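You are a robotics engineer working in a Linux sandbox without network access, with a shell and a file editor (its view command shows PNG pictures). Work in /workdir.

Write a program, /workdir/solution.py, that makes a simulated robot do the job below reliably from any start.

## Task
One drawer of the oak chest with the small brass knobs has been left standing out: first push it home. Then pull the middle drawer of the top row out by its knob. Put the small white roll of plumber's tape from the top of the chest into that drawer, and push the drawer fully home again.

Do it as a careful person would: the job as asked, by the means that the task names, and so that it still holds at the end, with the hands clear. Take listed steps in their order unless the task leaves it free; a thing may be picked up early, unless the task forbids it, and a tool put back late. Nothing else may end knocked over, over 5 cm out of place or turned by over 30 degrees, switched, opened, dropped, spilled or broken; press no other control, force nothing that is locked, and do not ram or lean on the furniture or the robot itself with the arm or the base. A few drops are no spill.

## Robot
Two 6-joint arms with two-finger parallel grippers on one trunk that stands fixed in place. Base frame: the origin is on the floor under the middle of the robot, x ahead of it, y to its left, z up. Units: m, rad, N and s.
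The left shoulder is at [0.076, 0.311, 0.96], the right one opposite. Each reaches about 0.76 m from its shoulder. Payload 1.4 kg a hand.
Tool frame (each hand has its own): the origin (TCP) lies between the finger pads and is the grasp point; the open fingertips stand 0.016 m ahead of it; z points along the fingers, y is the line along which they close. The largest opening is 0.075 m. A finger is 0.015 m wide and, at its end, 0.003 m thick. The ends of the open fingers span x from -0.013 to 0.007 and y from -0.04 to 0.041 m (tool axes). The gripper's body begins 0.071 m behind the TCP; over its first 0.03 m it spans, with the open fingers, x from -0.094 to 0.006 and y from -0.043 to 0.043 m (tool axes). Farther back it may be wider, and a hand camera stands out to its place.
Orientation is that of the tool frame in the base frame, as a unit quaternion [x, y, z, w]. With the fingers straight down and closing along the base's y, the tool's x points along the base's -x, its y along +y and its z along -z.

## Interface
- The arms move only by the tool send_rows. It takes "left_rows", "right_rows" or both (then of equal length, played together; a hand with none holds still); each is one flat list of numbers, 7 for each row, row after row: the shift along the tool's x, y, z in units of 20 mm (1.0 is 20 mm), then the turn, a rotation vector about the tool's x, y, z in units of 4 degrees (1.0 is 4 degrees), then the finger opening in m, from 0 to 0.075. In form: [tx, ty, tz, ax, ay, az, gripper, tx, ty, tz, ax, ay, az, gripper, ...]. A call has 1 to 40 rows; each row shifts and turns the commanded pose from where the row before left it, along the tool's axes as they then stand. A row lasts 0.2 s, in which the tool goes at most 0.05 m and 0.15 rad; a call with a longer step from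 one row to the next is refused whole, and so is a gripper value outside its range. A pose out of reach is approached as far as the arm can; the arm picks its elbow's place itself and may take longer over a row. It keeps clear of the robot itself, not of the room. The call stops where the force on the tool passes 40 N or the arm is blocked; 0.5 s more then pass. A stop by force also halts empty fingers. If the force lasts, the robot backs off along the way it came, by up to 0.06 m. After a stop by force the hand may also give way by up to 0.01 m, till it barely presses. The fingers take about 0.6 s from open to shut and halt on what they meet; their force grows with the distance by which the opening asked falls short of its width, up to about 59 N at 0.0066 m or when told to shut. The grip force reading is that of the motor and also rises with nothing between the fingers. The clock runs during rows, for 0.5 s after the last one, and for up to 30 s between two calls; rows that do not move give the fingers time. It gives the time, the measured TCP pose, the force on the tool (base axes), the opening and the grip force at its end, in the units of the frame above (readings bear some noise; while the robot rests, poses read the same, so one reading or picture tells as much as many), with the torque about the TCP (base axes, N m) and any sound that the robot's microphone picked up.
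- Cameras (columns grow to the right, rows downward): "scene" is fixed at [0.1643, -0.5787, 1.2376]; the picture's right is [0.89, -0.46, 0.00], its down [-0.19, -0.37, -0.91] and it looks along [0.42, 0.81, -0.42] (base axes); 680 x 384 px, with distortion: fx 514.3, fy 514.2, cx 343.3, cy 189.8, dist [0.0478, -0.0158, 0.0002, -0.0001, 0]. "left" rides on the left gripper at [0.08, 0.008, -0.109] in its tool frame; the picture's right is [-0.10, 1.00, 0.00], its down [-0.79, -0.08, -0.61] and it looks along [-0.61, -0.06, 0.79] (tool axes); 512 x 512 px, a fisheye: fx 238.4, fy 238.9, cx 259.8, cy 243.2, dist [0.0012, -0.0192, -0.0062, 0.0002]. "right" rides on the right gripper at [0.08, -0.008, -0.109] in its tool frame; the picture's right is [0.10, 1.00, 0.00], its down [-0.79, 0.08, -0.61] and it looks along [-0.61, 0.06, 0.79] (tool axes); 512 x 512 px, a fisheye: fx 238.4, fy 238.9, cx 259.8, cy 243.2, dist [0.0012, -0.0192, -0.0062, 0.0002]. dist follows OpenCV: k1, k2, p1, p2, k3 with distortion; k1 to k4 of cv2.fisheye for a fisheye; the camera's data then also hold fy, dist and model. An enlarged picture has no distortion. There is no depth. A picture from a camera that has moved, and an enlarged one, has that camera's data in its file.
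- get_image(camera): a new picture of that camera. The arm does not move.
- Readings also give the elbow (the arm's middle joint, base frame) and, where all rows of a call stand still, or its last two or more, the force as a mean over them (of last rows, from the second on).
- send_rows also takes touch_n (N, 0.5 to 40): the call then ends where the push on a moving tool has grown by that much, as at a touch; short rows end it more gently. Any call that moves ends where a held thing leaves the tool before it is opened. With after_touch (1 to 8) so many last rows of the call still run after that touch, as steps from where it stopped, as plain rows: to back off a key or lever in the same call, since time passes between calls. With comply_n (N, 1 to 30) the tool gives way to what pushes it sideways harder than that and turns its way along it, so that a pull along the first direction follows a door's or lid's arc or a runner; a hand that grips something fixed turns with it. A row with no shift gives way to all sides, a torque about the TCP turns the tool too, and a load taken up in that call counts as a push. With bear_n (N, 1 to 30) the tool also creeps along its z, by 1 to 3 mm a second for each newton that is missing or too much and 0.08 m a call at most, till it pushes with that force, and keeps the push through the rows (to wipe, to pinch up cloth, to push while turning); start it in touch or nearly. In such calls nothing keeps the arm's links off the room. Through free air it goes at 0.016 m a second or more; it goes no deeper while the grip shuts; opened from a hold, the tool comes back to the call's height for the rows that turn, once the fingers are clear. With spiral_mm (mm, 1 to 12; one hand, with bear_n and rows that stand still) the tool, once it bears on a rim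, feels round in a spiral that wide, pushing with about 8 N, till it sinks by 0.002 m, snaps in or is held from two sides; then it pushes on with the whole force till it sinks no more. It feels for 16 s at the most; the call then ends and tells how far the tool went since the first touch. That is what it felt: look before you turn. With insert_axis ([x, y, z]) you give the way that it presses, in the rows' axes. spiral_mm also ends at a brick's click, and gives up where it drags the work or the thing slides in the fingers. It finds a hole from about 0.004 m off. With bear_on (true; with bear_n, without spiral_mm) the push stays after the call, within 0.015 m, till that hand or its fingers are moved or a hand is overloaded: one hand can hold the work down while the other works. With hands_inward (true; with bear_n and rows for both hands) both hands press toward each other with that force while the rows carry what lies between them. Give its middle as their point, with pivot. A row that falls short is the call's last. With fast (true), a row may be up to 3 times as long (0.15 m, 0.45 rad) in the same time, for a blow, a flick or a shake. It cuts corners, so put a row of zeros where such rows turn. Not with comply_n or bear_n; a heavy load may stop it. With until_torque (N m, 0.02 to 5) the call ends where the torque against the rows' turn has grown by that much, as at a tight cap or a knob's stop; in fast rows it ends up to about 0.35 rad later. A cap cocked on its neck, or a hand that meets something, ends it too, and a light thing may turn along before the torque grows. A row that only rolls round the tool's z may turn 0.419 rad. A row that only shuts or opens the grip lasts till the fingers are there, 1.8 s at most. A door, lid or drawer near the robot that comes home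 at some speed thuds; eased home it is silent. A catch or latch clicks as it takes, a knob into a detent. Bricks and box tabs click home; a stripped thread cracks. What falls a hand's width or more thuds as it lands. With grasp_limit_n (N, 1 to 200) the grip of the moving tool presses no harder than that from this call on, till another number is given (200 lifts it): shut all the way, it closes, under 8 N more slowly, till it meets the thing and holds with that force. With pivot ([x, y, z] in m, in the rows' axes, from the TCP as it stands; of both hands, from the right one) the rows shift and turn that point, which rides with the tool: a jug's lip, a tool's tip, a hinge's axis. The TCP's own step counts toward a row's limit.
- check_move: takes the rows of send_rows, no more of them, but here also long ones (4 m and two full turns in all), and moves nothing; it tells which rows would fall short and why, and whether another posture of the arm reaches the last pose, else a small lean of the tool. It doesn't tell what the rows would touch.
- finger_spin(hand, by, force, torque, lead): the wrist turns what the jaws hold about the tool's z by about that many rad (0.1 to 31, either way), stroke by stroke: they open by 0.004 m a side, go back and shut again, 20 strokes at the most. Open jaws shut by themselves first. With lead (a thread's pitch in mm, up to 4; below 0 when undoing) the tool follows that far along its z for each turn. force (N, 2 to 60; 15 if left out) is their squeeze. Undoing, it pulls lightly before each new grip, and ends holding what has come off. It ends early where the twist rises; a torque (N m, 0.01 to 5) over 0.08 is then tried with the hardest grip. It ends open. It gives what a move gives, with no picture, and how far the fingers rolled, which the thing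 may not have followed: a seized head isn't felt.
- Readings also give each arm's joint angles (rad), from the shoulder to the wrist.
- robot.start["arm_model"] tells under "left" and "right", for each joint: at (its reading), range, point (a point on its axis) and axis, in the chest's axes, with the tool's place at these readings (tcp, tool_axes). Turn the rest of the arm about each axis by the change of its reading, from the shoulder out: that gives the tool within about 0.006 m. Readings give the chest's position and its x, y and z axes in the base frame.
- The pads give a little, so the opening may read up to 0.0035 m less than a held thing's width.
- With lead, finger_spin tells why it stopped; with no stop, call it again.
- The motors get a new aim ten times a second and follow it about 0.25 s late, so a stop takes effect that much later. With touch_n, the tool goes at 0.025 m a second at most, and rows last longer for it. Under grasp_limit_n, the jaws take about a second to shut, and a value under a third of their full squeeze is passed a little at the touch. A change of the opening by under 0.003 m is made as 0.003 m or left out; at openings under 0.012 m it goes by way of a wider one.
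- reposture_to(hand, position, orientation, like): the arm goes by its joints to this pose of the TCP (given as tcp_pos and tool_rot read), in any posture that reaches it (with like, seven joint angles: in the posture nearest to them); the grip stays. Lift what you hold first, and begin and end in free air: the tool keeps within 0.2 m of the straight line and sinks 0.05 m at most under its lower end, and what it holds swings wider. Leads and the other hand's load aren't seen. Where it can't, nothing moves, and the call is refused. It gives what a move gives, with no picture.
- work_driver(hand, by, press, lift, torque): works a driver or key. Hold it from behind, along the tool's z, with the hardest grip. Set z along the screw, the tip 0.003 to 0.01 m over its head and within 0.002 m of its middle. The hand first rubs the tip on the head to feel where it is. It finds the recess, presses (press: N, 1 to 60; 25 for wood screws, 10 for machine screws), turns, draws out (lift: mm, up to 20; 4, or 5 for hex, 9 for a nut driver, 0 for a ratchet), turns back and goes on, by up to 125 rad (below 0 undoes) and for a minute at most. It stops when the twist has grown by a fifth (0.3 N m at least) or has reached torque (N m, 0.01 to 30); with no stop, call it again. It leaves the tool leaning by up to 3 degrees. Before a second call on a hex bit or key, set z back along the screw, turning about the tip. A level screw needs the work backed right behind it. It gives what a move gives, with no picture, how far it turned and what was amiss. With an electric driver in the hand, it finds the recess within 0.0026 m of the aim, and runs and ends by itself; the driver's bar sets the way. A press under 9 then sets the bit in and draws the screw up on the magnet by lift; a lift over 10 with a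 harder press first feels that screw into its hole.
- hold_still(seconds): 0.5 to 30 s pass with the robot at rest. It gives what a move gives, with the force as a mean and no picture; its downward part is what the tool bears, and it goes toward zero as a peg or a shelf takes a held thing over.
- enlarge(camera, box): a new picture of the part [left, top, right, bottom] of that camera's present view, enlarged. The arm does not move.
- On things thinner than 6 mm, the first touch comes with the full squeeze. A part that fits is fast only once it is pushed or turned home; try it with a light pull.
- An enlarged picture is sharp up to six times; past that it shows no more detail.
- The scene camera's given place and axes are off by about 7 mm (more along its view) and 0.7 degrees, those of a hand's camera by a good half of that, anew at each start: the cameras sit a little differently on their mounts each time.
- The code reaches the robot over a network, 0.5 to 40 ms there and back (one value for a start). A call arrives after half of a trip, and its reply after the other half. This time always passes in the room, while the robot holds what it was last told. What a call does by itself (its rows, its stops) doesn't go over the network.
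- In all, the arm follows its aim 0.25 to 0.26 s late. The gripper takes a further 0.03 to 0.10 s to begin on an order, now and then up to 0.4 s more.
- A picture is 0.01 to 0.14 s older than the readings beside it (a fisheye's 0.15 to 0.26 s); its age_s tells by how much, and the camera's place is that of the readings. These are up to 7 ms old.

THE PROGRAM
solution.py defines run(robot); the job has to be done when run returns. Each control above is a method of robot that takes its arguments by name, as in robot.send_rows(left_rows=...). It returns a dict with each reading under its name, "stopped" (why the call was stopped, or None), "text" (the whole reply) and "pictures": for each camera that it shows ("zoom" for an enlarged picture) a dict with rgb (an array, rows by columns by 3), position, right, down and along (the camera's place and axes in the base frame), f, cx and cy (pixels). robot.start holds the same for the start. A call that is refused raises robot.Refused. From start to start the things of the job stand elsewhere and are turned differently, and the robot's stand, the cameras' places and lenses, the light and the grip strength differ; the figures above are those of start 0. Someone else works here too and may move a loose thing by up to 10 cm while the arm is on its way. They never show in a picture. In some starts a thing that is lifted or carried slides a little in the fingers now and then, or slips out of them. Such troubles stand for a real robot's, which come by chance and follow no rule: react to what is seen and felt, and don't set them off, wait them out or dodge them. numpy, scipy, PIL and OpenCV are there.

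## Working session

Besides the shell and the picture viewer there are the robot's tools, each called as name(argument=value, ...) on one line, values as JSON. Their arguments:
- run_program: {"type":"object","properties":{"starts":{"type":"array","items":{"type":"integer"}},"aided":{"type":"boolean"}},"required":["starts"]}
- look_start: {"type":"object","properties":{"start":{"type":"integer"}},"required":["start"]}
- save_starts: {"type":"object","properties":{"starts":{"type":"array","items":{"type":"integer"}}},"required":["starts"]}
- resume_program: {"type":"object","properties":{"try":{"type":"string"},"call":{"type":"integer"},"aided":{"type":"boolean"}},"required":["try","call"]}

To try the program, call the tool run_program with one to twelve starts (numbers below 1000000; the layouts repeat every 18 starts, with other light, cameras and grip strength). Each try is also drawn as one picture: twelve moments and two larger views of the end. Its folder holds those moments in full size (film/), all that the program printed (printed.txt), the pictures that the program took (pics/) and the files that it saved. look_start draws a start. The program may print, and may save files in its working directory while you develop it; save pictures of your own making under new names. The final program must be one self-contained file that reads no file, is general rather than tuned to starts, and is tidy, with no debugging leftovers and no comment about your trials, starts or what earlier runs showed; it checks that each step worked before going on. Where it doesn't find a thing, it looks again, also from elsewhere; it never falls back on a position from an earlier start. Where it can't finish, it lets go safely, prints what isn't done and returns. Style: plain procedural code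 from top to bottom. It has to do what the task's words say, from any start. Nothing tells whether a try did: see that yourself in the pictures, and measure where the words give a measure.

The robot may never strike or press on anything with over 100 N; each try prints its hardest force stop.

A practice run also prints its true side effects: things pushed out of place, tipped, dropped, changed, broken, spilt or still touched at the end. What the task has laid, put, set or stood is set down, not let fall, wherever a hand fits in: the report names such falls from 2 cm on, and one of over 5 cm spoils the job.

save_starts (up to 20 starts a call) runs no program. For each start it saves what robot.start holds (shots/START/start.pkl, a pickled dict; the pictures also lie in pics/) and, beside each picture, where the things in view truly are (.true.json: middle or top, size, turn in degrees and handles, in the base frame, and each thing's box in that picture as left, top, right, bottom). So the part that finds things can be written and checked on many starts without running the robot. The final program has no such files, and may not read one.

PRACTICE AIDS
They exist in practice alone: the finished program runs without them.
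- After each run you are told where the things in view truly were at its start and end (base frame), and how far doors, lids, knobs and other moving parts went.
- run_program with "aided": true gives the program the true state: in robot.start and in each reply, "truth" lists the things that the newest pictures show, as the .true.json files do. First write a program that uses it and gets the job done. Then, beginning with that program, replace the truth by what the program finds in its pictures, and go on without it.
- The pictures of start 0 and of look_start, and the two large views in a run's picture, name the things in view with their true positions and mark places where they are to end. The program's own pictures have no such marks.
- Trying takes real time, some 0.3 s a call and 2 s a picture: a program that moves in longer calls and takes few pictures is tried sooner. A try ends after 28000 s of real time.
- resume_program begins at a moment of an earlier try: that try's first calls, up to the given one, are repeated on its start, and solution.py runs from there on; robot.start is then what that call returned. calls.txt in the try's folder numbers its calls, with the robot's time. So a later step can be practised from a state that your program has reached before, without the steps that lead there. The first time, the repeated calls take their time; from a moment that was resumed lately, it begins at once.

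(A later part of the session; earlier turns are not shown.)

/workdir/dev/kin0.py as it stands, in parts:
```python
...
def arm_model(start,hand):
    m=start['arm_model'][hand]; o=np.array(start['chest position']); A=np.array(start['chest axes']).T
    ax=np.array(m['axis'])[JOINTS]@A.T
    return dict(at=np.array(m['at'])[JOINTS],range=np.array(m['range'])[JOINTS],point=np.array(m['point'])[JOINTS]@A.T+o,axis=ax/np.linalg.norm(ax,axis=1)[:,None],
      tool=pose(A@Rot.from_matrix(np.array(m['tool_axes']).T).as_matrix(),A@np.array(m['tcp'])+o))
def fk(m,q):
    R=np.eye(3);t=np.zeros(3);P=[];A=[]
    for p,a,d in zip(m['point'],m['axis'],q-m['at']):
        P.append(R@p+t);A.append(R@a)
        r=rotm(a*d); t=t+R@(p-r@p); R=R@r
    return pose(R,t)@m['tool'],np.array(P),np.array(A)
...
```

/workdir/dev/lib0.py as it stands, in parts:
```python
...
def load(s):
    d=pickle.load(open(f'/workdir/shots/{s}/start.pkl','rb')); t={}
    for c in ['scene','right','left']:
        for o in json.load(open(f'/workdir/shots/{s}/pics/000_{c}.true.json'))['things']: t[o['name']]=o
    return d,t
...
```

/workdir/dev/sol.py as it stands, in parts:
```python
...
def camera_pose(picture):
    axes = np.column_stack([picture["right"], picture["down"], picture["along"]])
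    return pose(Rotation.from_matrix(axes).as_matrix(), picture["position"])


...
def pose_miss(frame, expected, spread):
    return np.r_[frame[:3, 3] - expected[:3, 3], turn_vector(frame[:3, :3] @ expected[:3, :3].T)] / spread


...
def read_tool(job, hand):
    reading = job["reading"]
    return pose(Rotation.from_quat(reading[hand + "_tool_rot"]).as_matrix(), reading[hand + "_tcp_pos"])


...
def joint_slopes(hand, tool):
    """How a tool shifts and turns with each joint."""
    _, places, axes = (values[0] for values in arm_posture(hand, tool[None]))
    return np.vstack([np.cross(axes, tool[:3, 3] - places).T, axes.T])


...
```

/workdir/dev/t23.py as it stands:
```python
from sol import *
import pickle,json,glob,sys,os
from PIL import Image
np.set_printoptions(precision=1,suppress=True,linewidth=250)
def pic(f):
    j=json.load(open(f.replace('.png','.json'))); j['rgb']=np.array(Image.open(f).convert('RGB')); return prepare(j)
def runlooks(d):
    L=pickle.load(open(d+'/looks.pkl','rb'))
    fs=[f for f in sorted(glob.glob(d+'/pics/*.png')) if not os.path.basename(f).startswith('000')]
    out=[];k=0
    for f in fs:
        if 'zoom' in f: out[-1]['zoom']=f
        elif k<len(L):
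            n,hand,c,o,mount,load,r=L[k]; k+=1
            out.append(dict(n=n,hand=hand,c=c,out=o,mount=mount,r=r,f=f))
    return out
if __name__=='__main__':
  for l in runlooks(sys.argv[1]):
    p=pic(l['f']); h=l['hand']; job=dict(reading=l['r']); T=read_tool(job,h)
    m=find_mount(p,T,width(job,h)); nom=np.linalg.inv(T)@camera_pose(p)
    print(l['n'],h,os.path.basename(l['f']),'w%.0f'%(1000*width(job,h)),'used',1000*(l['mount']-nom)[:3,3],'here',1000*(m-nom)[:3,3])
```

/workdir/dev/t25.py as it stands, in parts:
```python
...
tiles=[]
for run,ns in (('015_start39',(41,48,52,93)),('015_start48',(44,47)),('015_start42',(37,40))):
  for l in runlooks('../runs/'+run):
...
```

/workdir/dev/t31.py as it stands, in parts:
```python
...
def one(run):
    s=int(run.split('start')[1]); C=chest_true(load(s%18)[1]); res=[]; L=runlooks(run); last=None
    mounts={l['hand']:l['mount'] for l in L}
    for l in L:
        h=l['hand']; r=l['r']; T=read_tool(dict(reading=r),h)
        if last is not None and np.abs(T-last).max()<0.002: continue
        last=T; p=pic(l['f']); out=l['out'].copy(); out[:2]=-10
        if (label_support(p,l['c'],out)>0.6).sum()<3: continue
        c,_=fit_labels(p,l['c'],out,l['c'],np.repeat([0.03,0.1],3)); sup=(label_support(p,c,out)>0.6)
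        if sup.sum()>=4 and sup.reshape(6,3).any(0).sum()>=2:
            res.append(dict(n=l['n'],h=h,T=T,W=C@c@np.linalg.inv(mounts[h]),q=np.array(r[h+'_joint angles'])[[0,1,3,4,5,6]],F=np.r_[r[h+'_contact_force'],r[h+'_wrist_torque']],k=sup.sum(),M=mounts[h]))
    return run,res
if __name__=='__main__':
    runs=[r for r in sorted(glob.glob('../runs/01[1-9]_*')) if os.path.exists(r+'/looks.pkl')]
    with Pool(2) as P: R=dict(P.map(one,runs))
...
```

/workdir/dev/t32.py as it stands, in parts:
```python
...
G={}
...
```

View /tmp/m.png

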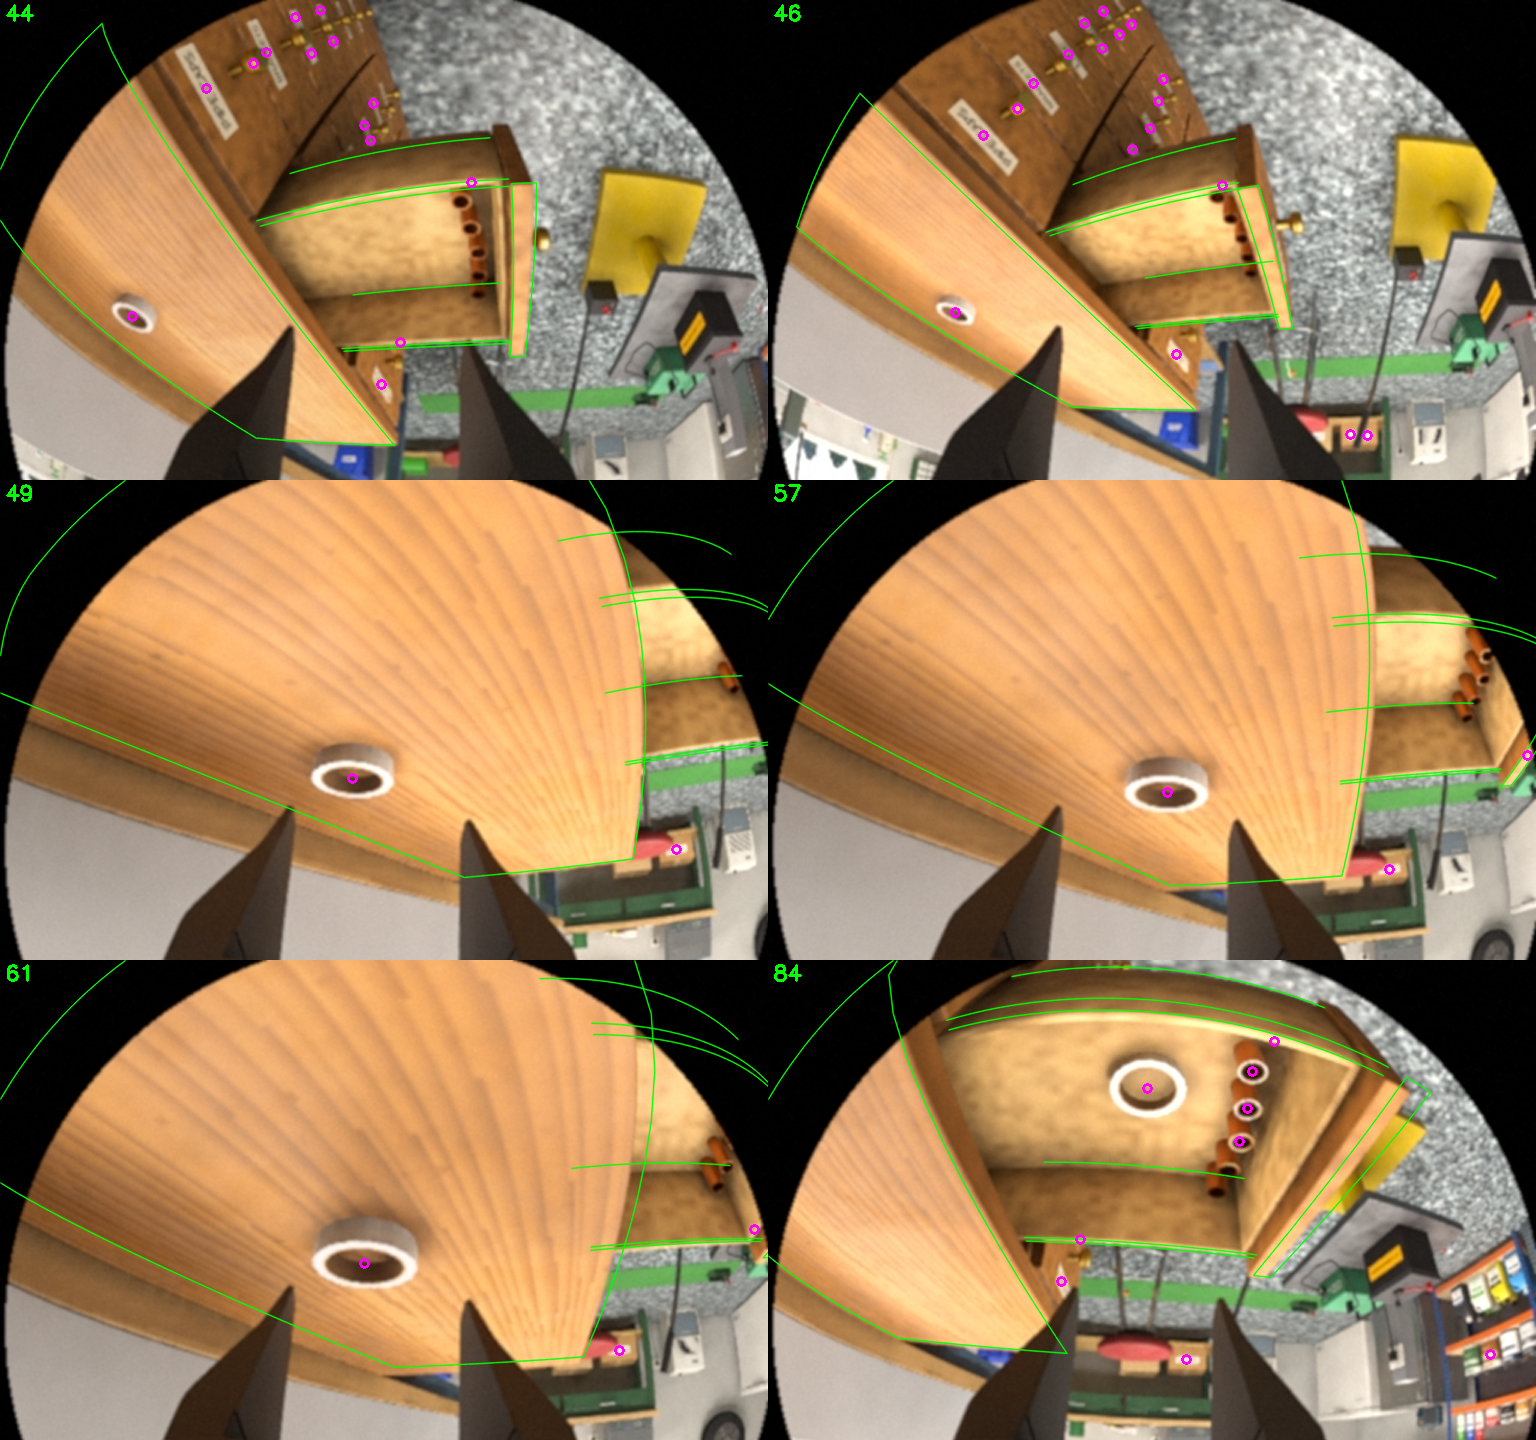

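```bash
cd /workdir/dev; python - <<'E'
from t23 import *
import kin0
from lib0 import load
for run in ('016_start39','016_start48','016_start42','015_start48'):
    M0={}; d=load(int(run[-2:])%18)[0]
    for l in runlooks('../runs/'+run):
        j=json.load(open(l['f'].replace('.png','.json'))); h=l['hand']; T=read_tool(dict(reading=l['r']),h); M=np.linalg.inv(T)@camera_pose(j); M0.setdefault(h,M)
        q=np.array(l['r'][h+'_joint angles'])[kin0.JOINTS]; F=kin0.fk(kin0.arm_model(d,h),q)[0]
        print(run,l['n'],h[0],pose_miss(camera_pose(j),T@M0[h],np.repeat([1e-3,0.01745],3)),'read-fk',pose_miss(T,F,np.repeat([1e-3,0.01745],3)),j.get('age_s'),q)
E
```

```text
016_start39 4 l [-0.  0.  0. -0.  0. -0.] read-fk [-0.4  0.2 -0.4  0.1  0.1 -0. ] 0.236 [ 0.1  0.   1.9  0.8  1.2 -0.6]
016_start39 5 l [-0.   0.2  0.  -0.   0.   0. ] read-fk [-0.4  0.2 -0.4  0.1  0.1 -0. ] 0.237 [ 0.1  0.   1.9  0.8  1.2 -0.6]
016_start39 7 l [ 0.4 -0.1  0.7  0.1  0.1 -0.1] read-fk [-0.4 -0.1  0.1 -0.1  0.   0.1] 0.248 [-0.4  0.8  2.1 -0.4  0.5 -0.7]
016_start39 20 l [0.2 0.2 0.2 0.  0.  0. ] read-fk [-0.3 -0.6  0.2  0.1 -0.1 -0.1] 0.229 [-0.2  1.   1.8 -0.6  0.7 -0.4]
016_start39 22 l [ 0.1  0.3  0.4  0.1  0.  -0.1] read-fk [-0.2 -0.3 -0.3 -0.   0.   0.1] 0.249 [ 0.1  0.7  2.3 -0.8  1.  -0.3]
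016_start39 28 l [-0.4 -0.   0.   0.1 -0.   0. ] read-fk [ 0.4 -0.1  0.7 -0.  -0.1 -0. ] 0.246 [ 0.2  0.8  2.1 -0.7  1.1 -0.3]
016_start39 36 l [ 0.1 -0.3  0.7  0.1  0.1  0.1] read-fk [-0.4  0.1 -0.2 -0.1 -0.1 -0.1] 0.246 [-0.4  0.5  2.8 -0.6  0.7 -0.9]
016_start39 37 l [ 0.1 -0.3  0.7  0.1  0.1  0.1] read-fk [-0.4  0.1 -0.2 -0.1 -0.1 -0.1] 0.233 [-0.4  0.5  2.8 -0.6  0.7 -0.9]
016_start39 40 l [-0.1  0.  -0.1  0.   0.   0. ] read-fk [ 0.1  0.3  0.3  0.  -0.   0. ] 0.248 [ 0.4  0.7  0.9  1.   1.3 -0.3]
016_start39 44 r [-0. -0.  0.  0.  0. -0.] read-fk [-0.2  0.3  0.3  0.1 -0.   0. ] 0.186 [1.  0.8 0.7 1.2 1.8 0.5]
016_start39 46 r [-0.3  0.3  0.1  0.1  0.1 -0. ] read-fk [-0.1  0.2 -0.6 -0.1 -0.   0.1] 0.175 [1.1 0.7 0.9 1.2 2.  0.8]
016_start39 49 r [-0.2  0.5 -0.1  0.1 -0.1 -0. ] read-fk [ 0.1 -0.6 -0.5 -0.   0.1  0. ] 0.159 [0.5 0.6 1.4 0.5 1.8 0.4]
016_start39 52 r [-0.1  0.2 -0.3  0.1 -0.1 -0. ] read-fk [-0.1  0.5  0.5 -0.   0.   0. ] 0.156 [0.4 0.8 1.1 0.6 1.8 0.3]
016_start39 54 r [-0.1  0.2 -0.3  0.1 -0.1 -0. ] read-fk [-0.1  0.5  0.5 -0.   0.   0. ] 0.156 [0.4 0.8 1.1 0.6 1.8 0.3]
016_start39 57 r [-0.3  0.2 -0.4  0.1 -0.   0.1] read-fk [ 0.2 -0.1  0.4  0.  -0.  -0.1] 0.187 [0.6 0.6 1.3 0.5 1.7 0.2]
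016_start39 61 r [-0.3 -0.1 -0.   0.1  0.   0.1] read-fk [-0.   0.2 -0.7 -0.1  0.  -0.1] 0.158 [0.5 0.9 0.9 0.6 1.7 0.2]
016_start39 84 r [-0.6  0.1 -0.3  0.1  0.   0. ] read-fk [ 0.1 -0.1 -0.4 -0.1  0.  -0. ] 0.161 [0.9 1.  0.7 0.7 1.6 0.1]
016_start39 90 l [-0.2 -0.3  0.1  0.1 -0.   0.1] read-fk [-0.3 -0.  -0.1 -0.   0.1 -0.1] 0.24 [ 0.1  0.   1.9  0.8  1.2 -0.6]
016_start39 93 l [-0.2 -0.3  0.  -0.  -0.   0. ] read-fk [-0.2 -0.1 -0.   0.1  0.1 -0. ] 0.243 [-0.5  0.6  2.5 -0.6  0.4 -0.8]
016_start39 106 l [-0.3  0.   0.3  0.1  0.1  0. ] read-fk [ 0.4  0.4  0.5  0.1 -0.2  0. ] 0.227 [-0.   0.8  2.2 -0.8  0.9 -0.3]
016_start48 5 r [-0.  0.  0. -0.  0. -0.] read-fk [-0.  -0.1 -0.1  0.1  0.1 -0.1] 0.23 [0.8 0.4 1.3 1.  2.  0.8]
016_start48 6 r [-0.1  0.1  0.   0.  -0.  -0. ] read-fk [-0.  -0.1 -0.1  0.1  0.1 -0.1] 0.243 [0.8 0.4 1.3 1.  2.  0.8]
016_start48 9 r [-0.1 -0.1 -0.   0.1  0.1 -0. ] read-fk [-0.2  0.2  0.2  0.   0.   0. ] 0.26 [ 1.1  1.   1.7 -0.7  2.4  0.4]
016_start48 21 r [-0.1  0.1 -0.1  0.1  0.1 -0.1] read-fk [-0.5 -0.1 -0.7  0.   0.1  0.1] 0.251 [ 0.9  1.1  1.3 -0.4  2.2  0.3]
016_start48 25 r [ 0.2  0.   0.2  0.1  0.2 -0.1] read-fk [-0.5 -0.1 -0.4 -0.1 -0.  -0. ] 0.243 [1.  0.9 0.8 0.7 2.  0.5]
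016_start48 28 r [-0.4  0.1 -0.   0.1 -0.  -0.1] read-fk [-0.1 -0.  -0.3 -0.1  0.1  0.1] 0.255 [ 0.7  0.9  1.8 -0.5  2.2  0.5]
016_start48 31 r [-0.1 -0.   0.1  0.1  0.1 -0. ] read-fk [-0.1 -0.1  0.2  0.  -0.1 -0. ] 0.234 [ 0.7  1.   1.6 -0.4  2.1  0.4]
016_start48 38 r [-0.   0.4  0.1  0.1  0.  -0.1] read-fk [-0.6 -0.1 -0.2  0.   0.1  0.1] 0.23 [ 1.   0.5  2.2 -0.3  2.4  0.7]
016_start48 39 r [-0.   0.4  0.1  0.1  0.  -0.1] read-fk [-0.6 -0.1 -0.2  0.   0.1  0.1] 0.249 [ 1.   0.5  2.2 -0.3  2.4  0.7]
016_start48 41 r [ 0.6 -0.   0.4  0.2 -0.1 -0. ] read-fk [-0.2  0.2  0.3  0.1  0.  -0. ] 0.249 [0.6 0.9 0.7 0.9 2.  0.6]
016_start48 47 l [ 0. -0.  0.  0.  0. -0.] read-fk [-0.2 -0.3 -0.3 -0.   0.  -0.1] 0.192 [0.8 0.5 1.3 1.  1.9 0.7]
016_start48 50 l [ 0.1 -0.1  0.1  0.1  0.1  0. ] read-fk [ 0.2  0.5  0.4 -0.  -0.1  0.1] 0.188 [ 0.2  0.7  1.2  0.6  1.4 -1.8]
016_start48 54 l [ 0.3  0.  -0.1  0.1  0.1 -0.1] read-fk [-0.6  0.3 -1.1 -0.   0.2  0.1] 0.21 [ 0.3  1.1  0.5  0.9  1.4 -1.8]
016_start48 66 l [-0.   0.2 -0.3  0.   0.1 -0. ] read-fk [-0.1 -0.4 -0.1  0.1 -0.1 -0.1] 0.216 [ 0.3  0.8  1.1  0.5  1.4 -1.8]
016_start48 70 l [-0.1  0.4 -0.2  0.   0.  -0.1] read-fk [-0.1 -0.2  0.  -0.1  0.1  0.1] 0.201 [0.3 0.7 1.2 0.5 1.7 0. ]
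016_start48 73 l [-0.2 -0.1 -0.1  0.   0.  -0. ] read-fk [-0.4 -0.5 -0.1 -0.   0.1 -0. ] 0.196 [0.3 1.  0.8 0.6 1.7 0. ]
016_start48 96 l [ 0.2  0.1  0.1  0.1  0.1 -0.1] read-fk [-0.7 -0.3  0.  -0.1  0.1  0. ] 0.199 [ 0.5  0.8  1.   0.8  1.3 -0.8]
016_start48 100 l [ 0.3 -0.  -0.4 -0.  -0.  -0.1] read-fk [-0.6  0.4 -0.7  0.3  0.2 -0. ] 0.202 [ 1.1  0.7  2.1 -0.5  2.6  0.5]
016_start48 112 l [-0.1 -0.1  0.2  0.   0.1 -0. ] read-fk [-0.   0.2 -0.3  0.1 -0.  -0. ] 0.206 [ 0.8  1.1  1.5 -0.4  2.3  0.3]
016_start42 2 r [-0. -0.  0. -0. -0.  0.] read-fk [ 0.   0.3  0.  -0.  -0.1 -0. ] 0.218 [0.8 0.2 1.6 0.9 2.  0.7]
016_start42 3 r [-0. -0.  0. -0. -0.  0.] read-fk [ 0.   0.3  0.  -0.  -0.1 -0. ] 0.208 [0.8 0.2 1.6 0.9 2.  0.7]
016_start42 5 r [ 0.  -0.4 -0.3 -0.  -0.1  0.1] read-fk [ 0.1  0.6  0.5  0.1 -0.1 -0.1] 0.202 [ 1.2  0.9  1.7 -0.2  2.7  0.6]
016_start42 17 r [-0.1 -0.2 -0.6 -0.1 -0.   0. ] read-fk [-0.2  0.4  0.2  0.1 -0.   0. ] 0.217 [ 1.   1.1  1.4 -0.3  2.5  0.3]
016_start42 20 r [-0.1  0.1 -0.3 -0.   0.  -0. ] read-fk [-0.2 -0.  -0.3 -0.  -0.   0.1] 0.197 [ 0.6  0.7  2.3 -0.9  1.8  0. ]
016_start42 24 r [-0.1  0.  -0.3 -0.1 -0.  -0.1] read-fk [-0.  -0.2 -0.1 -0.   0.   0. ] 0.208 [ 0.6  0.8  2.  -0.7  1.8  0. ]
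016_start42 31 r [ 0.  -0.  -0.6 -0.  -0.  -0. ] read-fk [ 0.1 -0.6 -0.4 -0.1  0.  -0. ] 0.222 [ 0.9  0.3  2.6 -0.7  2.1  0.2]
016_start42 32 r [ 0.  -0.  -0.6 -0.  -0.  -0. ] read-fk [ 0.1 -0.6 -0.4 -0.1  0.  -0. ] 0.212 [ 0.9  0.3  2.6 -0.7  2.1  0.2]
016_start42 37 r [-0.4 -0.3 -0.5 -0.  -0.1 -0. ] read-fk [ 0.1  0.3  0.3 -0.  -0.  -0. ] 0.218 [0.6 0.8 0.8 1.  2.  0.4]
016_start42 41 r [ 0.2 -0.5 -0.  -0.   0.1 -0. ] read-fk [ 0.2  0.1  0.2 -0.  -0.   0. ] 0.191 [ 0.3  0.8  1.2  0.2  1.4 -1.8]
016_start42 44 r [-0.1 -0.4 -0.2  0.   0.   0. ] read-fk [ 0.3  0.6  0.3 -0.  -0.   0.1] 0.204 [ 0.3  1.2  0.6  0.4  1.4 -1.8]
016_start42 53 r [-0.  -0.5 -0.5  0.   0.1  0.1] read-fk [ 0.3 -0.  -0.2 -0.1  0.1 -0.1] 0.193 [ 0.3  0.5  1.9 -0.1  1.4 -1.8]
016_start42 57 r [-0.1  0.2 -0.4 -0.  -0.1 -0. ] read-fk [ 0.1  0.2 -0.1 -0.  -0.   0. ] 0.213 [0.3 0.6 1.3 0.6 1.8 0.2]
016_start42 60 r [-0.4 -0.1 -0.6 -0.1 -0.1  0. ] read-fk [ 0.5 -0.6  0.4 -0.   0.  -0.1] 0.223 [0.3 0.8 1.  0.7 1.8 0.1]
016_start42 87 r [ 0.  -0.3 -0.5  0.1  0.1 -0.1] read-fk [ 0.4  0.2  0.7 -0.  -0.1  0. ] 0.22 [ 0.4  0.7  1.1  1.1  1.1 -1.2]
016_start42 91 r [-0.2 -0.2 -0.6 -0.   0.   0.1] read-fk [ 0.   0.3  0.2 -0.  -0.1  0. ] 0.199 [ 0.8  0.3  3.  -1.2  2.1  0.1]
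016_start42 104 r [-0.1  0.1 -0.4  0.  -0.  -0. ] read-fk [ 0.1 -0.3 -0.  -0.1  0.  -0. ] 0.212 [ 0.5  0.7  2.4 -1.1  1.8 -0. ]
016_start42 107 r [ 0.  -0.4 -0.6  0.  -0.1  0.1] read-fk [-0.2  0.2  0.2 -0.   0.1 -0.1] 0.195 [0.7 0.5 1.3 1.  1.9 0.5]
015_start48 3 r [ 0.  0.  0.  0. -0. -0.] read-fk [-0.6  0.4 -0.4  0.1  0.1  0.1] 0.246 [ 0.   0.5  1.6  1.   1.6 -0. ]
015_start48 6 r [-0.  -0.1 -0.  -0.  -0.1  0.1] read-fk [-0.3 -0.1 -0.5  0.   0.1  0.1] 0.253 [ 1.1  1.   1.7 -0.6  2.4  0.4]
015_start48 18 r [ 0.1  0.1 -0.2  0.1 -0.1  0. ] read-fk [-0.7  0.1 -0.3 -0.1  0.1  0.1] 0.23 [ 0.9  1.2  1.3 -0.4  2.2  0.3]
015_start48 22 r [-0.2  0.   0.1  0.  -0.2 -0. ] read-fk [-0.4  0.1  0.3  0.   0.1  0.1] 0.254 [1.  0.9 0.8 0.7 2.  0.5]
015_start48 25 r [-0.  -0.2  0.2  0.1 -0.   0.2] read-fk [-0.3 -0.1 -0.3 -0.1 -0.  -0.1] 0.259 [ 0.7  0.9  1.8 -0.5  2.2  0.5]
015_start48 29 r [-0.1  0.2 -0.   0.1 -0.1  0. ] read-fk [-0.2  0.1 -0.3 -0.   0.   0.1] 0.24 [ 0.7  1.   1.6 -0.4  2.1  0.4]
015_start48 36 r [-0.  -0.2 -0.2 -0.  -0.1 -0. ] read-fk [-0.3 -0.1 -0.5 -0.1  0.1  0.1] 0.249 [ 1.1  0.5  2.2 -0.3  2.4  0.7]
015_start48 37 r [ 0.1 -0.2 -0.2 -0.  -0.1 -0. ] read-fk [-0.3 -0.1 -0.5 -0.1  0.1  0.1] 0.26 [ 1.1  0.5  2.2 -0.3  2.4  0.7]
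015_start48 39 r [-0.4 -0.1  0.  -0.  -0.1  0.1] read-fk [-0.1  0.  -0.2  0.   0.  -0. ] 0.24 [0.6 0.9 0.7 0.9 2.  0.6]
015_start48 44 l [ 0.  0.  0.  0.  0. -0.] read-fk [ 0.  -0.3  0.1 -0.1  0.  -0. ] 0.198 [ 0.3  0.7  1.2  0.6  1.4 -1.8]
015_start48 47 l [ 0.2 -0.2 -0.2 -0.1  0.1 -0. ] read-fk [ 0.1  0.6  0.5  0.  -0.1  0. ] 0.203 [ 0.3  1.1  0.5  0.9  1.4 -1.8]
015_start48 56 l [-0.2 -0.   0.1 -0.  -0.  -0. ] read-fk [-0.3 -0.3 -0.3  0.   0.1 -0. ] 0.21 [ 0.3  0.8  1.1  0.6  1.4 -1.8]
015_start48 58 l [ 0.  -0.1  0.1 -0.1  0.1 -0.1] read-fk [ 0.2 -0.2  0.4 -0.  -0.1  0.1] 0.217 [ 0.2  0.7  1.3  0.6  1.4 -1.8]
015_start48 62 l [ 0.   0.1  0.1 -0.1  0.  -0. ] read-fk [-0.1 -0.   0.2  0.1 -0.   0. ] 0.212 [ 0.3  1.   0.8  0.7  1.4 -1.8]
015_start48 72 l [ 0.3  0.  -0.1 -0.1  0.1 -0.1] read-fk [ 0.1 -0.1  0.7  0.1 -0.2  0.1] 0.198 [ 0.3  0.7  1.3  0.5  1.4 -1.8]
015_start48 75 l [-0.1 -0.1 -0.1 -0.1 -0.1  0.1] read-fk [ 0.1  0.2  0.5  0.1 -0.   0.1] 0.205 [0.3 0.6 1.4 0.4 1.6 0. ]
015_start48 79 l [ 0.  -0.2 -0.1 -0.  -0.1 -0. ] read-fk [ 0.1  0.2  0.4 -0.  -0.   0.1] 0.213 [0.3 0.9 1.  0.5 1.6 0. ]
015_start48 101 l [ 0.   0.   0.  -0.1  0.   0. ] read-fk [ 0.3 -0.1  0.3  0.  -0.1  0.1] 0.21 [ 0.5  0.8  1.1  0.8  1.3 -0.7]
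015_start48 105 l [-0.1  0.2  0.3  0.  -0.1  0. ] read-fk [-0.5 -0.3 -0.1 -0.   0.  -0. ] 0.209 [ 1.1  0.7  2.1 -0.5  2.6  0.6]
015_start48 119 l [ 0.   0.2  0.1  0.  -0.1  0. ] read-fk [-0.1  0.1  0.1 -0.  -0.   0. ] 0.194 [ 0.8  1.   1.5 -0.4  2.3  0.3]
```

```bash
cd /workdir/dev; python - <<'E'
from t32 import *
np.set_printoptions(precision=1,suppress=True,linewidth=250)
for key in [('48','right'),('48','left'),('39','left'),('39','right'),('42','right'),('50','right'),('12','left'),('53','right')]:
    print(key)
    for d in sorted(G[key],key=lambda d:d['q'][2]):
        e=pose_miss(d['W'],d['T'],1); J=joint_slopes(d['h'],d['T'])
        print('  q',d['q'],'e',1000*e[:3],np.degrees(e[3:]),'tool',1000*e[:3]@d['T'][:3,:3],np.degrees(e[3:]@d['T'][:3,:3]),'dq',np.degrees(np.linalg.solve(J,e)))
E
```

```text
('48', 'right')
  q [1.  0.9 0.8 0.7 2.  0.5] e [  7.1 -10.9 -14.7] [-5.   1.3  1.6] tool [  8.  -13.7  11.6] [ 1.8  3.  -4.1] dq [-1.1  3.6 -5.2  5.1 -0.6 -3.4]
  q [1.  0.9 0.8 0.7 2.  0.5] e [  7.5 -10.3 -14.8] [-4.8  1.   1.6] tool [  7.6 -13.2  12.2] [ 1.8  2.5 -4.1] dq [-1.   3.3 -4.4  4.2 -0.3 -3.5]
  q [ 0.9  1.2  1.3 -0.4  2.2  0.3] e [ 10.6 -11.2 -17.8] [-5.2  1.3  0.8] tool [ 13.2 -14.3  13.3] [ 1.1  2.6 -4.6] dq [-1.4  2.5 -3.4  3.8 -1.  -3.5]
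  q [0.8 0.4 1.3 1.  2.  0.8] e [  5.5 -10.3  -7.3] [-4.1  2.   1.9] tool [ -1.5 -10.4   9. ] [ 2.7  1.9 -3.7] dq [-1.2  2.7 -3.   3.4  0.  -3.6]
  q [ 0.7  1.   1.6 -0.4  2.1  0.4] e [  6.9  -9.  -14.4] [-4.4  2.5  1.1] tool [  8.9 -10.   12.6] [ 1.3  2.5 -4.3] dq [-1.1  2.5 -3.7  4.1 -0.8 -3.3]
  q [ 0.7  1.   1.6 -0.4  2.1  0.4] e [  5.8  -7.1 -13.7] [-4.5  2.7  1.2] tool [ 8.9 -8.1 11.3] [ 1.2  2.8 -4.5] dq [-0.9  2.3 -4.   4.9 -0.7 -3.2]
  q [ 0.   0.5  1.6  1.   1.6 -0. ] e [ 3.5 -0.1 -0.6] [-0.   2.7  2.2] tool [-3.4 -0.1  0.6] [-0.   2.6 -2.2] dq [ 0.2  3.2 -4.2  3.6 -0.  -2. ]
  q [ 1.1  1.   1.7 -0.6  2.4  0.4] e [ 10.3  -9.2 -16. ] [-5.6  0.5  0.9] tool [ 12.2 -12.2  12.3] [ 0.9  1.9 -5.4] dq [-1.4  2.  -1.9  2.2 -1.1 -4.2]
  q [ 1.1  1.   1.7 -0.7  2.4  0.4] e [ 11.4  -9.9 -16.7] [-5.8  0.8  0.7] tool [ 12.4 -13.6  12.9] [ 1.1  2.3 -5.4] dq [-1.6  1.9 -2.1  3.  -1.2 -3.8]
  q [ 0.7  0.9  1.8 -0.5  2.2  0.5] e [  6.2  -7.7 -12.9] [-4.8  2.3  1.2] tool [ 7.8 -8.6 11.3] [ 1.4  2.4 -4.7] dq [-1.   2.1 -3.2  4.1 -0.7 -3.5]
  q [ 0.7  0.9  1.8 -0.5  2.2  0.5] e [  7.1  -7.9 -12.7] [-4.6  2.2  1.4] tool [ 7.3 -8.8 11.9] [ 1.   2.3 -4.6] dq [-1.2  2.  -3.   3.6 -1.1 -3.7]
  q [ 1.1  0.5  2.2 -0.3  2.4  0.7] e [ 10.6 -11.  -11. ] [-5.3  1.2  1. ] tool [  4.  -11.7  14.2] [ 1.7  1.2 -5.1] dq [-2.   2.  -1.2  0.7 -1.  -5. ]
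  q [ 1.   0.5  2.2 -0.3  2.4  0.7] e [ 10.1 -10.9 -10.9] [-5.4  1.5  1. ] tool [  4.1 -11.6  13.7] [ 1.8  1.5 -5.2] dq [-2.   1.9 -1.5  1.4 -1.1 -4.8]
('48', 'left')
  q [0.8 0.5 1.3 1.  1.9 0.7] e [ -2.3 -10.    4.2] [-3.6 -3.3  3.1] tool [-0.6 -9.8 -5.1] [ 1.5 -3.2 -4.5] dq [-1.3 -2.7  3.8 -4.4 -1.4 -4.4]
  q [ 0.8  1.1  1.5 -0.4  2.3  0.3] e [-7.5 -3.5  8.5] [-4.8 -2.8  1.4] tool [ -5.1  -2.8 -10.3] [ 0.3 -2.9 -5. ] dq [-0.9 -2.   4.8 -6.2 -1.2 -3. ]
  q [ 0.8  1.   1.5 -0.4  2.3  0.3] e [-6.8 -3.6  8.1] [-4.8 -2.9  1.3] tool [-5.1 -2.8 -9.6] [ 0.3 -2.9 -4.9] dq [-0.8 -1.9  4.6 -6.2 -1.2 -2.9]
  q [ 1.1  0.7  2.1 -0.5  2.6  0.5] e [-9.2 -6.8  8.5] [-5.6 -2.6  0.8] tool [ -5.2  -5.9 -11.9] [ 1.1 -2.5 -5.6] dq [-1.7 -1.4  2.8 -4.7 -1.6 -3.6]
  q [ 1.1  0.7  2.1 -0.5  2.6  0.6] e [-9.1 -6.5  8.2] [-5.5 -2.3  0.9] tool [ -4.9  -6.2 -11.4] [ 1.  -2.4 -5.5] dq [-1.8 -1.1  2.4 -4.1 -1.8 -3.7]
('39', 'left')
  q [ 0.1 -0.   1.6  1.5  1.6  0.1] e [1.1 0.3 1.1] [ 0.  -2.2 -1.9] tool [-1.1  0.3 -1.1] [-0.  -2.1  1.9] dq [-0.4 -1.6  0.9 -1.5 -0.2  1.5]
  q [-0.2  0.9  1.8 -0.5  0.7 -0.4] e [-2.3 -1.3  4.4] [ 1.3 -2.5 -0.6] tool [-3.5 -2.9 -2.4] [-0.4 -0.9  2.7] dq [-0.2 -1.2  2.4 -2.9 -0.2  1.4]
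  q [-0.2  1.   1.8 -0.6  0.7 -0.4] e [-2.3 -1.1  4.7] [ 1.4 -2.4 -0.6] tool [-3.8 -2.8 -2.6] [-0.4 -0.8  2.7] dq [-0.2 -1.2  2.3 -2.6 -0.2  1.5]
  q [ 0.1  0.   1.9  0.8  1.2 -0.6] e [ 1.1 -0.5  3. ] [ 0.7 -2.7 -1.3] tool [-2.5  0.3 -2.1] [-1.4 -1.4  2.3] dq [-0.5 -1.8  1.6 -2.  -0.5  1.2]
  q [ 0.1  0.   1.9  0.8  1.2 -0.6] e [0.9 0.8 3.3] [ 0.7 -2.6 -1.3] tool [-1.7  1.1 -2.9] [-1.4 -1.4  2.3] dq [-0.2 -1.9  1.6 -1.8 -0.4  1.4]
  q [-0.4  0.8  2.1 -0.4  0.5 -0.7] e [-2.3 -1.1  5.1] [ 1.5 -2.8 -0.5] tool [-4.3 -2.7 -2.6] [-0.6 -0.9  3. ] dq [-0.1 -1.3  2.6 -3.4  0.1  1.2]
  q [-0.2 -0.2  2.1  1.   1.1 -0.8] e [2.3 1.1 2.6] [ 0.9 -2.7 -1.4] tool [-2.1  2.2 -1.9] [-1.5 -1.3  2.5] dq [-0.  -1.8  1.1 -1.6 -0.   1.5]
  q [ 0.2  0.8  2.1 -0.7  1.1 -0.3] e [-2.   1.7  5. ] [ 1.2 -2.6 -0.7] tool [-2.9 -0.4 -4.8] [-0.8 -1.   2.6] dq [-0.2 -1.2  2.1 -2.3 -0.7  1.9]
  q [-0.4  0.8  2.1 -0.5  0.5 -0.7] e [-1.2 -1.5  5.4] [ 1.5 -2.8 -0.6] tool [-5.1 -2.  -1.8] [-0.5 -0.9  3. ] dq [-0.1 -1.1  2.2 -3.3  0.1  1.1]
  q [ 0.2  0.8  2.1 -0.7  1.1 -0.3] e [-1.9  0.1  5.2] [ 1.2 -2.5 -0.9] tool [-3.6 -1.4 -3.9] [-0.6 -0.9  2.7] dq [-0.4 -1.1  1.9 -2.1 -0.7  1.9]
  q [-0.   0.8  2.2 -0.8  0.9 -0.3] e [-2.8 -0.3  5.6] [ 1.4 -2.5 -0.6] tool [-3.9 -2.7 -4. ] [-0.5 -0.9  2.7] dq [-0.3 -1.2  2.1 -2.4 -0.5  1.7]
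  q [-0.   0.8  2.2 -0.9  0.8 -0.3] e [-2.5 -0.4  5.3] [ 1.3 -2.7 -0.7] tool [-4.  -2.6 -3.5] [-0.4 -1.   2.8] dq [-0.3 -1.   2.  -2.6 -0.3  1.7]
  q [ 0.1  0.7  2.3 -0.8  1.  -0.3] e [-1.9  1.6  5.7] [ 1.3 -2.6 -0.8] tool [-3.6 -0.4 -5. ] [-0.7 -1.   2.8] dq [-0.2 -1.2  2.  -2.1 -0.5  2. ]
  q [ 0.1  0.7  2.3 -0.8  1.  -0.3] e [-1.6  1.4  5.5] [ 1.2 -2.6 -0.9] tool [-3.7 -0.4 -4.6] [-0.6 -1.   2.8] dq [-0.1 -1.1  1.8 -2.2 -0.3  2. ]
  q [-0.5  0.6  2.5 -0.6  0.4 -0.8] e [-1.5 -0.7  5.3] [ 1.5 -3.  -0.4] tool [-4.7 -1.9 -2.4] [-0.7 -1.   3.1] dq [ 0.1 -1.1  2.2 -3.7  0.4  0.9]
  q [-0.5  0.6  2.6 -0.7  0.5 -0.8] e [-1.3 -0.9  5.4] [ 1.6 -3.  -0.6] tool [-4.9 -1.8 -2.2] [-0.5 -1.   3.2] dq [ 0.  -0.9  2.1 -3.6  0.4  1.1]
  q [-0.4  0.5  2.8 -0.6  0.7 -0.9] e [ 0.1 -0.1  5.7] [ 1.4 -2.8 -0.8] tool [-4.9 -0.3 -2.9] [-0.9 -1.   3. ] dq [-0.  -1.4  1.9 -2.7  0.2  1.2]
  q [-0.4  0.5  2.8 -0.7  0.6 -0.9] e [-0.1 -0.1  5.7] [ 1.4 -2.9 -0.9] tool [-4.9 -0.4 -2.9] [-0.8 -1.1  3.1] dq [ 0.1 -1.2  1.8 -2.7  0.4  1.5]
('39', 'right')
  q [1.1 0.7 0.9 1.2 2.  0.8] e [ 12.6 -28.1  -6.5] [-5.9  2.8  0.4] tool [ -0.1 -30.4   8.4] [ 3.8  4.3 -3.2] dq [-3.   1.3 -2.3  6.  -1.5 -3.4]
('42', 'right')
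  q [0.7 0.5 1.3 1.  1.9 0.5] e [-0.9  4.6  1.6] [ 6.3 -0.2 -4.4] tool [-0.5  4.5 -2.1] [-3.3 -0.2  6.9] dq [-1.  -2.4  3.3 -3.1 -3.2  5.3]
  q [0.7 0.2 1.4 1.5 1.6 0.7] e [-2.7  6.7  2.9] [ 3.8 -0.3 -6.3] tool [ 2.6  6.7 -3. ] [-3.8 -0.3  6.3] dq [-0.8 -2.6  2.5 -2.5 -2.7  5.5]
  q [0.8 0.2 1.6 0.9 2.  0.7] e [-2.7  6.3  2.1] [ 6.4  0.2 -4.8] tool [ 0.7  6.2 -3.6] [-3.2  0.3  7.3] dq [-0.8 -2.1  2.  -2.1 -2.9  5.7]
  q [ 1.2  0.9  1.7 -0.2  2.7  0.6] e [-1.4  3.1 -1.2] [ 7.8  0.9 -0.6] tool [ 1.2  3.2 -1.1] [-2.2  1.   7.5] dq [-0.4 -1.6  3.1 -3.1 -2.7  5.9]
  q [ 1.2  0.9  1.8 -0.3  2.7  0.6] e [-2.   3.2 -1.7] [ 7.6  0.9 -0.5] tool [ 1.8  3.4 -1.5] [-2.1  0.9  7.3] dq [-0.4 -1.4  2.9 -3.  -2.5  5.9]
  q [ 0.6  0.8  2.  -0.7  1.8  0. ] e [-5.2  1.   6.3] [ 6.7  0.7 -1.1] tool [-3.2  2.2 -7.3] [-2.4 -1.7  6.2] dq [-1.  -1.7  3.2 -3.4 -3.2  5.3]
  q [ 0.6  0.8  2.  -0.7  1.8  0. ] e [-5.   1.3  6.3] [ 6.7  0.7 -1.1] tool [-3.4  2.4 -7.1] [-2.3 -1.6  6.2] dq [-1.  -1.7  3.1 -3.2 -3.1  5.3]
  q [ 0.6  0.7  2.3 -0.8  1.8  0. ] e [-4.3  0.4  6.9] [ 6.7  0.8 -1.1] tool [-4.   1.3 -7. ] [-2.4 -1.6  6.2] dq [-1.4 -1.6  2.8 -3.1 -3.5  5.1]
  q [ 0.6  0.7  2.3 -0.9  1.8  0. ] e [-4.5  0.   6.7] [ 6.7  0.8 -1.3] tool [-3.7  1.  -7.1] [-2.2 -1.6  6.3] dq [-1.3 -1.6  2.8 -3.  -3.3  5.3]
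  q [ 0.5  0.7  2.4 -1.1  1.8 -0. ] e [-4.5  0.1  7.2] [ 6.9  0.4 -0.6] tool [-4.7  0.5 -7. ] [-2.1 -1.7  6.4] dq [-1.5 -1.5  2.7 -3.  -3.5  5.3]
  q [ 0.9  0.3  2.6 -0.7  2.1  0.2] e [-6.3  3.9  5.2] [ 7.1  1.6 -1.2] tool [-2.5  5.3 -6.8] [-2.7 -0.9  6.8] dq [-0.6 -2.3  2.5 -2.2 -2.8  5.6]
  q [ 1.   0.3  2.7 -0.7  2.1  0.3] e [-6.2  4.   5. ] [ 7.   1.7 -1.3] tool [-2.5  5.3 -6.6] [-2.6 -0.8  6.8] dq [-0.5 -2.3  2.3 -1.9 -2.6  5.6]
  q [ 0.8  0.3  3.  -1.2  2.1  0.1] e [-6.   3.8  7. ] [ 7.4  0.6 -0.2] tool [-5.3  4.3 -7.2] [-2.3 -1.3  6.9] dq [-0.8 -2.3  2.5 -2.1 -2.9  5.6]
('50', 'right')
  q [1.  0.9 0.7 1.  2.1 0.6] e [-8.3  7.7 -0.8] [3.2 0.  0.5] tool [ 5.1  9.  -4.7] [-2.6 -0.5  1.9] dq [ 0.7 -3.8  7.6 -5.7 -1.4  1.3]
  q [ 0.9  1.2  1.2 -0.2  2.4  0.3] e [-3.3 -0.7  1. ] [ 2.7 -0.9  1.2] tool [ 0.5 -0.8 -3.4] [-2.  -1.1  2. ] dq [-0.1 -2.1  5.4 -5.9 -1.6  0. ]
  q [ 0.6  1.   1.6 -0.4  2.1  0.3] e [-4.7  0.9  7. ] [ 2.5 -1.8  1.3] tool [-3.4  0.5 -7.7] [-2.4 -1.8  1.5] dq [-0.2 -2.3  4.8 -5.4 -1.9  0. ]
  q [-0.   0.5  1.6  1.1  1.6 -0. ] e [ 3.  -0.6 -0.3] [ 2.4 -4.  -1.1] tool [-3.  -0.6  0.2] [-2.4 -4.   1.1] dq [-1.3 -3.   3.8 -4.7 -2.5 -0.2]
  q [ 1.1  1.   1.7 -0.4  2.6  0.5] e [-3.8  2.1  0.1] [ 2.9 -0.3  1.1] tool [ 1.1  2.  -3.7] [-2.  -0.3  2.4] dq [ 0.2 -0.9  2.9 -4.2 -1.4  0.5]
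  q [ 0.6  0.9  1.9 -0.5  2.1  0.3] e [-3.5 -0.4  7.6] [ 2.7 -1.5  1. ] tool [-4.6 -0.8 -6.9] [-2.2 -1.6  1.9] dq [-0.3 -2.   3.9 -4.7 -1.8  0.2]
  q [ 0.9  0.4  2.4 -0.4  2.4  0.6] e [-6.4  5.4  3.5] [ 3.2 -0.4  0.6] tool [ 0.3  5.2 -7.4] [-2.2 -0.4  2.4] dq [ 0.8 -1.5  2.  -2.2 -1.   1.6]
('12', 'left')
  q [0.6 0.8 0.7 1.1 1.8 0.3] e [-2.  -7.9  5.6] [-3.3 -2.8  2.5] tool [-3.4 -7.9 -5.1] [ 0.5 -3.3 -3.7] dq [-0.8 -5.1  9.  -7.1 -0.8 -3.6]
  q [ 0.6  1.1  1.4 -0.2  2.1  0.3] e [-5.8 -4.1  9.2] [-4.1 -3.   1.7] tool [-4.8 -3.5 -9.9] [ 0.6 -3.  -4.4] dq [-0.7 -2.6  5.6 -6.3 -0.8 -3.1]
  q [ 0.8  1.1  1.5 -0.4  2.3  0.3] e [-7.6 -2.9  8.8] [-4.8 -2.7  1.2] tool [ -5.5  -2.3 -10.4] [ 0.5 -2.8 -4.9] dq [-0.8 -2.   4.8 -6.2 -1.  -2.8]
  q [0.4 0.1 1.6 1.5 1.6 0.4] e [ 1.9 -5.3  0.9] [-1.  -4.   3.2] tool [-1.9 -5.3 -0.9] [ 1.1 -4.  -3.2] dq [-0.7 -3.   2.2 -3.4 -0.6 -4. ]
  q [ 0.7  0.9  1.7 -0.4  2.2  0.4] e [-6.7 -6.3  9.8] [-4.5 -2.9  1.5] tool [ -5.1  -5.7 -11. ] [ 1.  -2.9 -4.6] dq [-1.  -2.1  4.4 -5.5 -0.8 -3.3]
  q [ 1.1  0.7  2.  -0.4  2.6  0.6] e [-10.   -6.2   7.6] [-5.5 -2.3  0.8] tool [ -3.8  -5.6 -12.2] [ 1.1 -2.3 -5.5] dq [-1.7 -1.4  3.  -4.5 -1.5 -3.6]
  q [ 1.   0.5  2.2 -0.2  2.4  0.6] e [-6.  -7.   8.3] [-5.  -2.6  1.6] tool [-4.3 -6.2 -9.8] [ 1.1 -2.5 -5.2] dq [-1.5 -1.7  2.5 -3.4 -1.5 -4. ]
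  q [ 0.4  0.8  2.2 -1.   2.   0.1] e [-6.  -1.3 13.6] [-4.1 -3.3  1.2] tool [-10.3  -0.5 -10.7] [ 0.2 -3.3 -4.2] dq [-0.3 -1.6  3.7 -5.7 -0.3 -3. ]
  q [ 0.6  0.7  2.7 -1.3  2.   0.2] e [-6.  -2.3 14.4] [-4.6 -3.2  1.4] tool [-11.   -2.1 -11.1] [ 0.3 -3.4 -4.6] dq [-0.8 -0.9  3.3 -6.1 -1.  -3.3]
('53', 'right')
  q [ 1.   1.1  1.5 -0.3  2.4  0.4] e [-3.6  1.   5.4] [ 0.6 -1.5 -0.8] tool [-3.6  0.8 -5.5] [ 0.6 -1.5  0.8] dq [ 0.7 -0.6  1.2 -1.8  1.7  0.2]
  q [0.7 0.4 1.5 0.9 1.9 0.6] e [-1.1  6.8  4.1] [ 0.4 -2.2  0.1] tool [-0.9  6.7 -4.2] [-0.4 -2.2  0.1] dq [ 1.4 -0.9  0.9 -1.6  1.5  0.8]
  q [ 0.   0.5  1.6  1.   1.6 -0. ] e [ 2.4  0.9 -0.2] [-0.9 -2.4  0.5] tool [-2.4  0.8  0.2] [ 0.9 -2.4 -0.5] dq [ 0.6 -1.7  2.2 -2.9  0.9  0.1]
  q [ 1.2  0.9  1.8 -0.3  2.6  0.7] e [-3.6  1.7  5.5] [ 1.  -1.6 -0.6] tool [-3.7  1.7 -5.4] [ 0.2 -1.6  1.1] dq [ 0.9 -0.5  0.8 -1.5  1.8  0.4]
  q [ 0.6  0.9  1.9 -0.5  2.1  0.3] e [-3.9  2.8  7.9] [ 0.2 -1.9 -0.5] tool [-4.7  2.8 -7.5] [ 0.3 -1.9  0.5] dq [ 1.  -1.2  1.9 -2.3  1.7  0.2]
  q [ 0.7  0.8  2.1 -0.6  2.1  0.4] e [-3.6  2.   8.1] [ 0.4 -1.7 -0.4] tool [-5.   2.  -7.3] [ 0.2 -1.7  0.5] dq [ 1.  -1.2  1.6 -1.8  1.6  0.2]
  q [ 1.   0.3  2.5 -0.4  2.3  0.6] e [-3.3  3.3  7.4] [ 0.8 -1.9 -0.3] tool [-4.5  3.4 -6.7] [-0.2 -1.9  0.8] dq [ 1.4 -1.1  0.8 -0.9  2.   0.7]
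```

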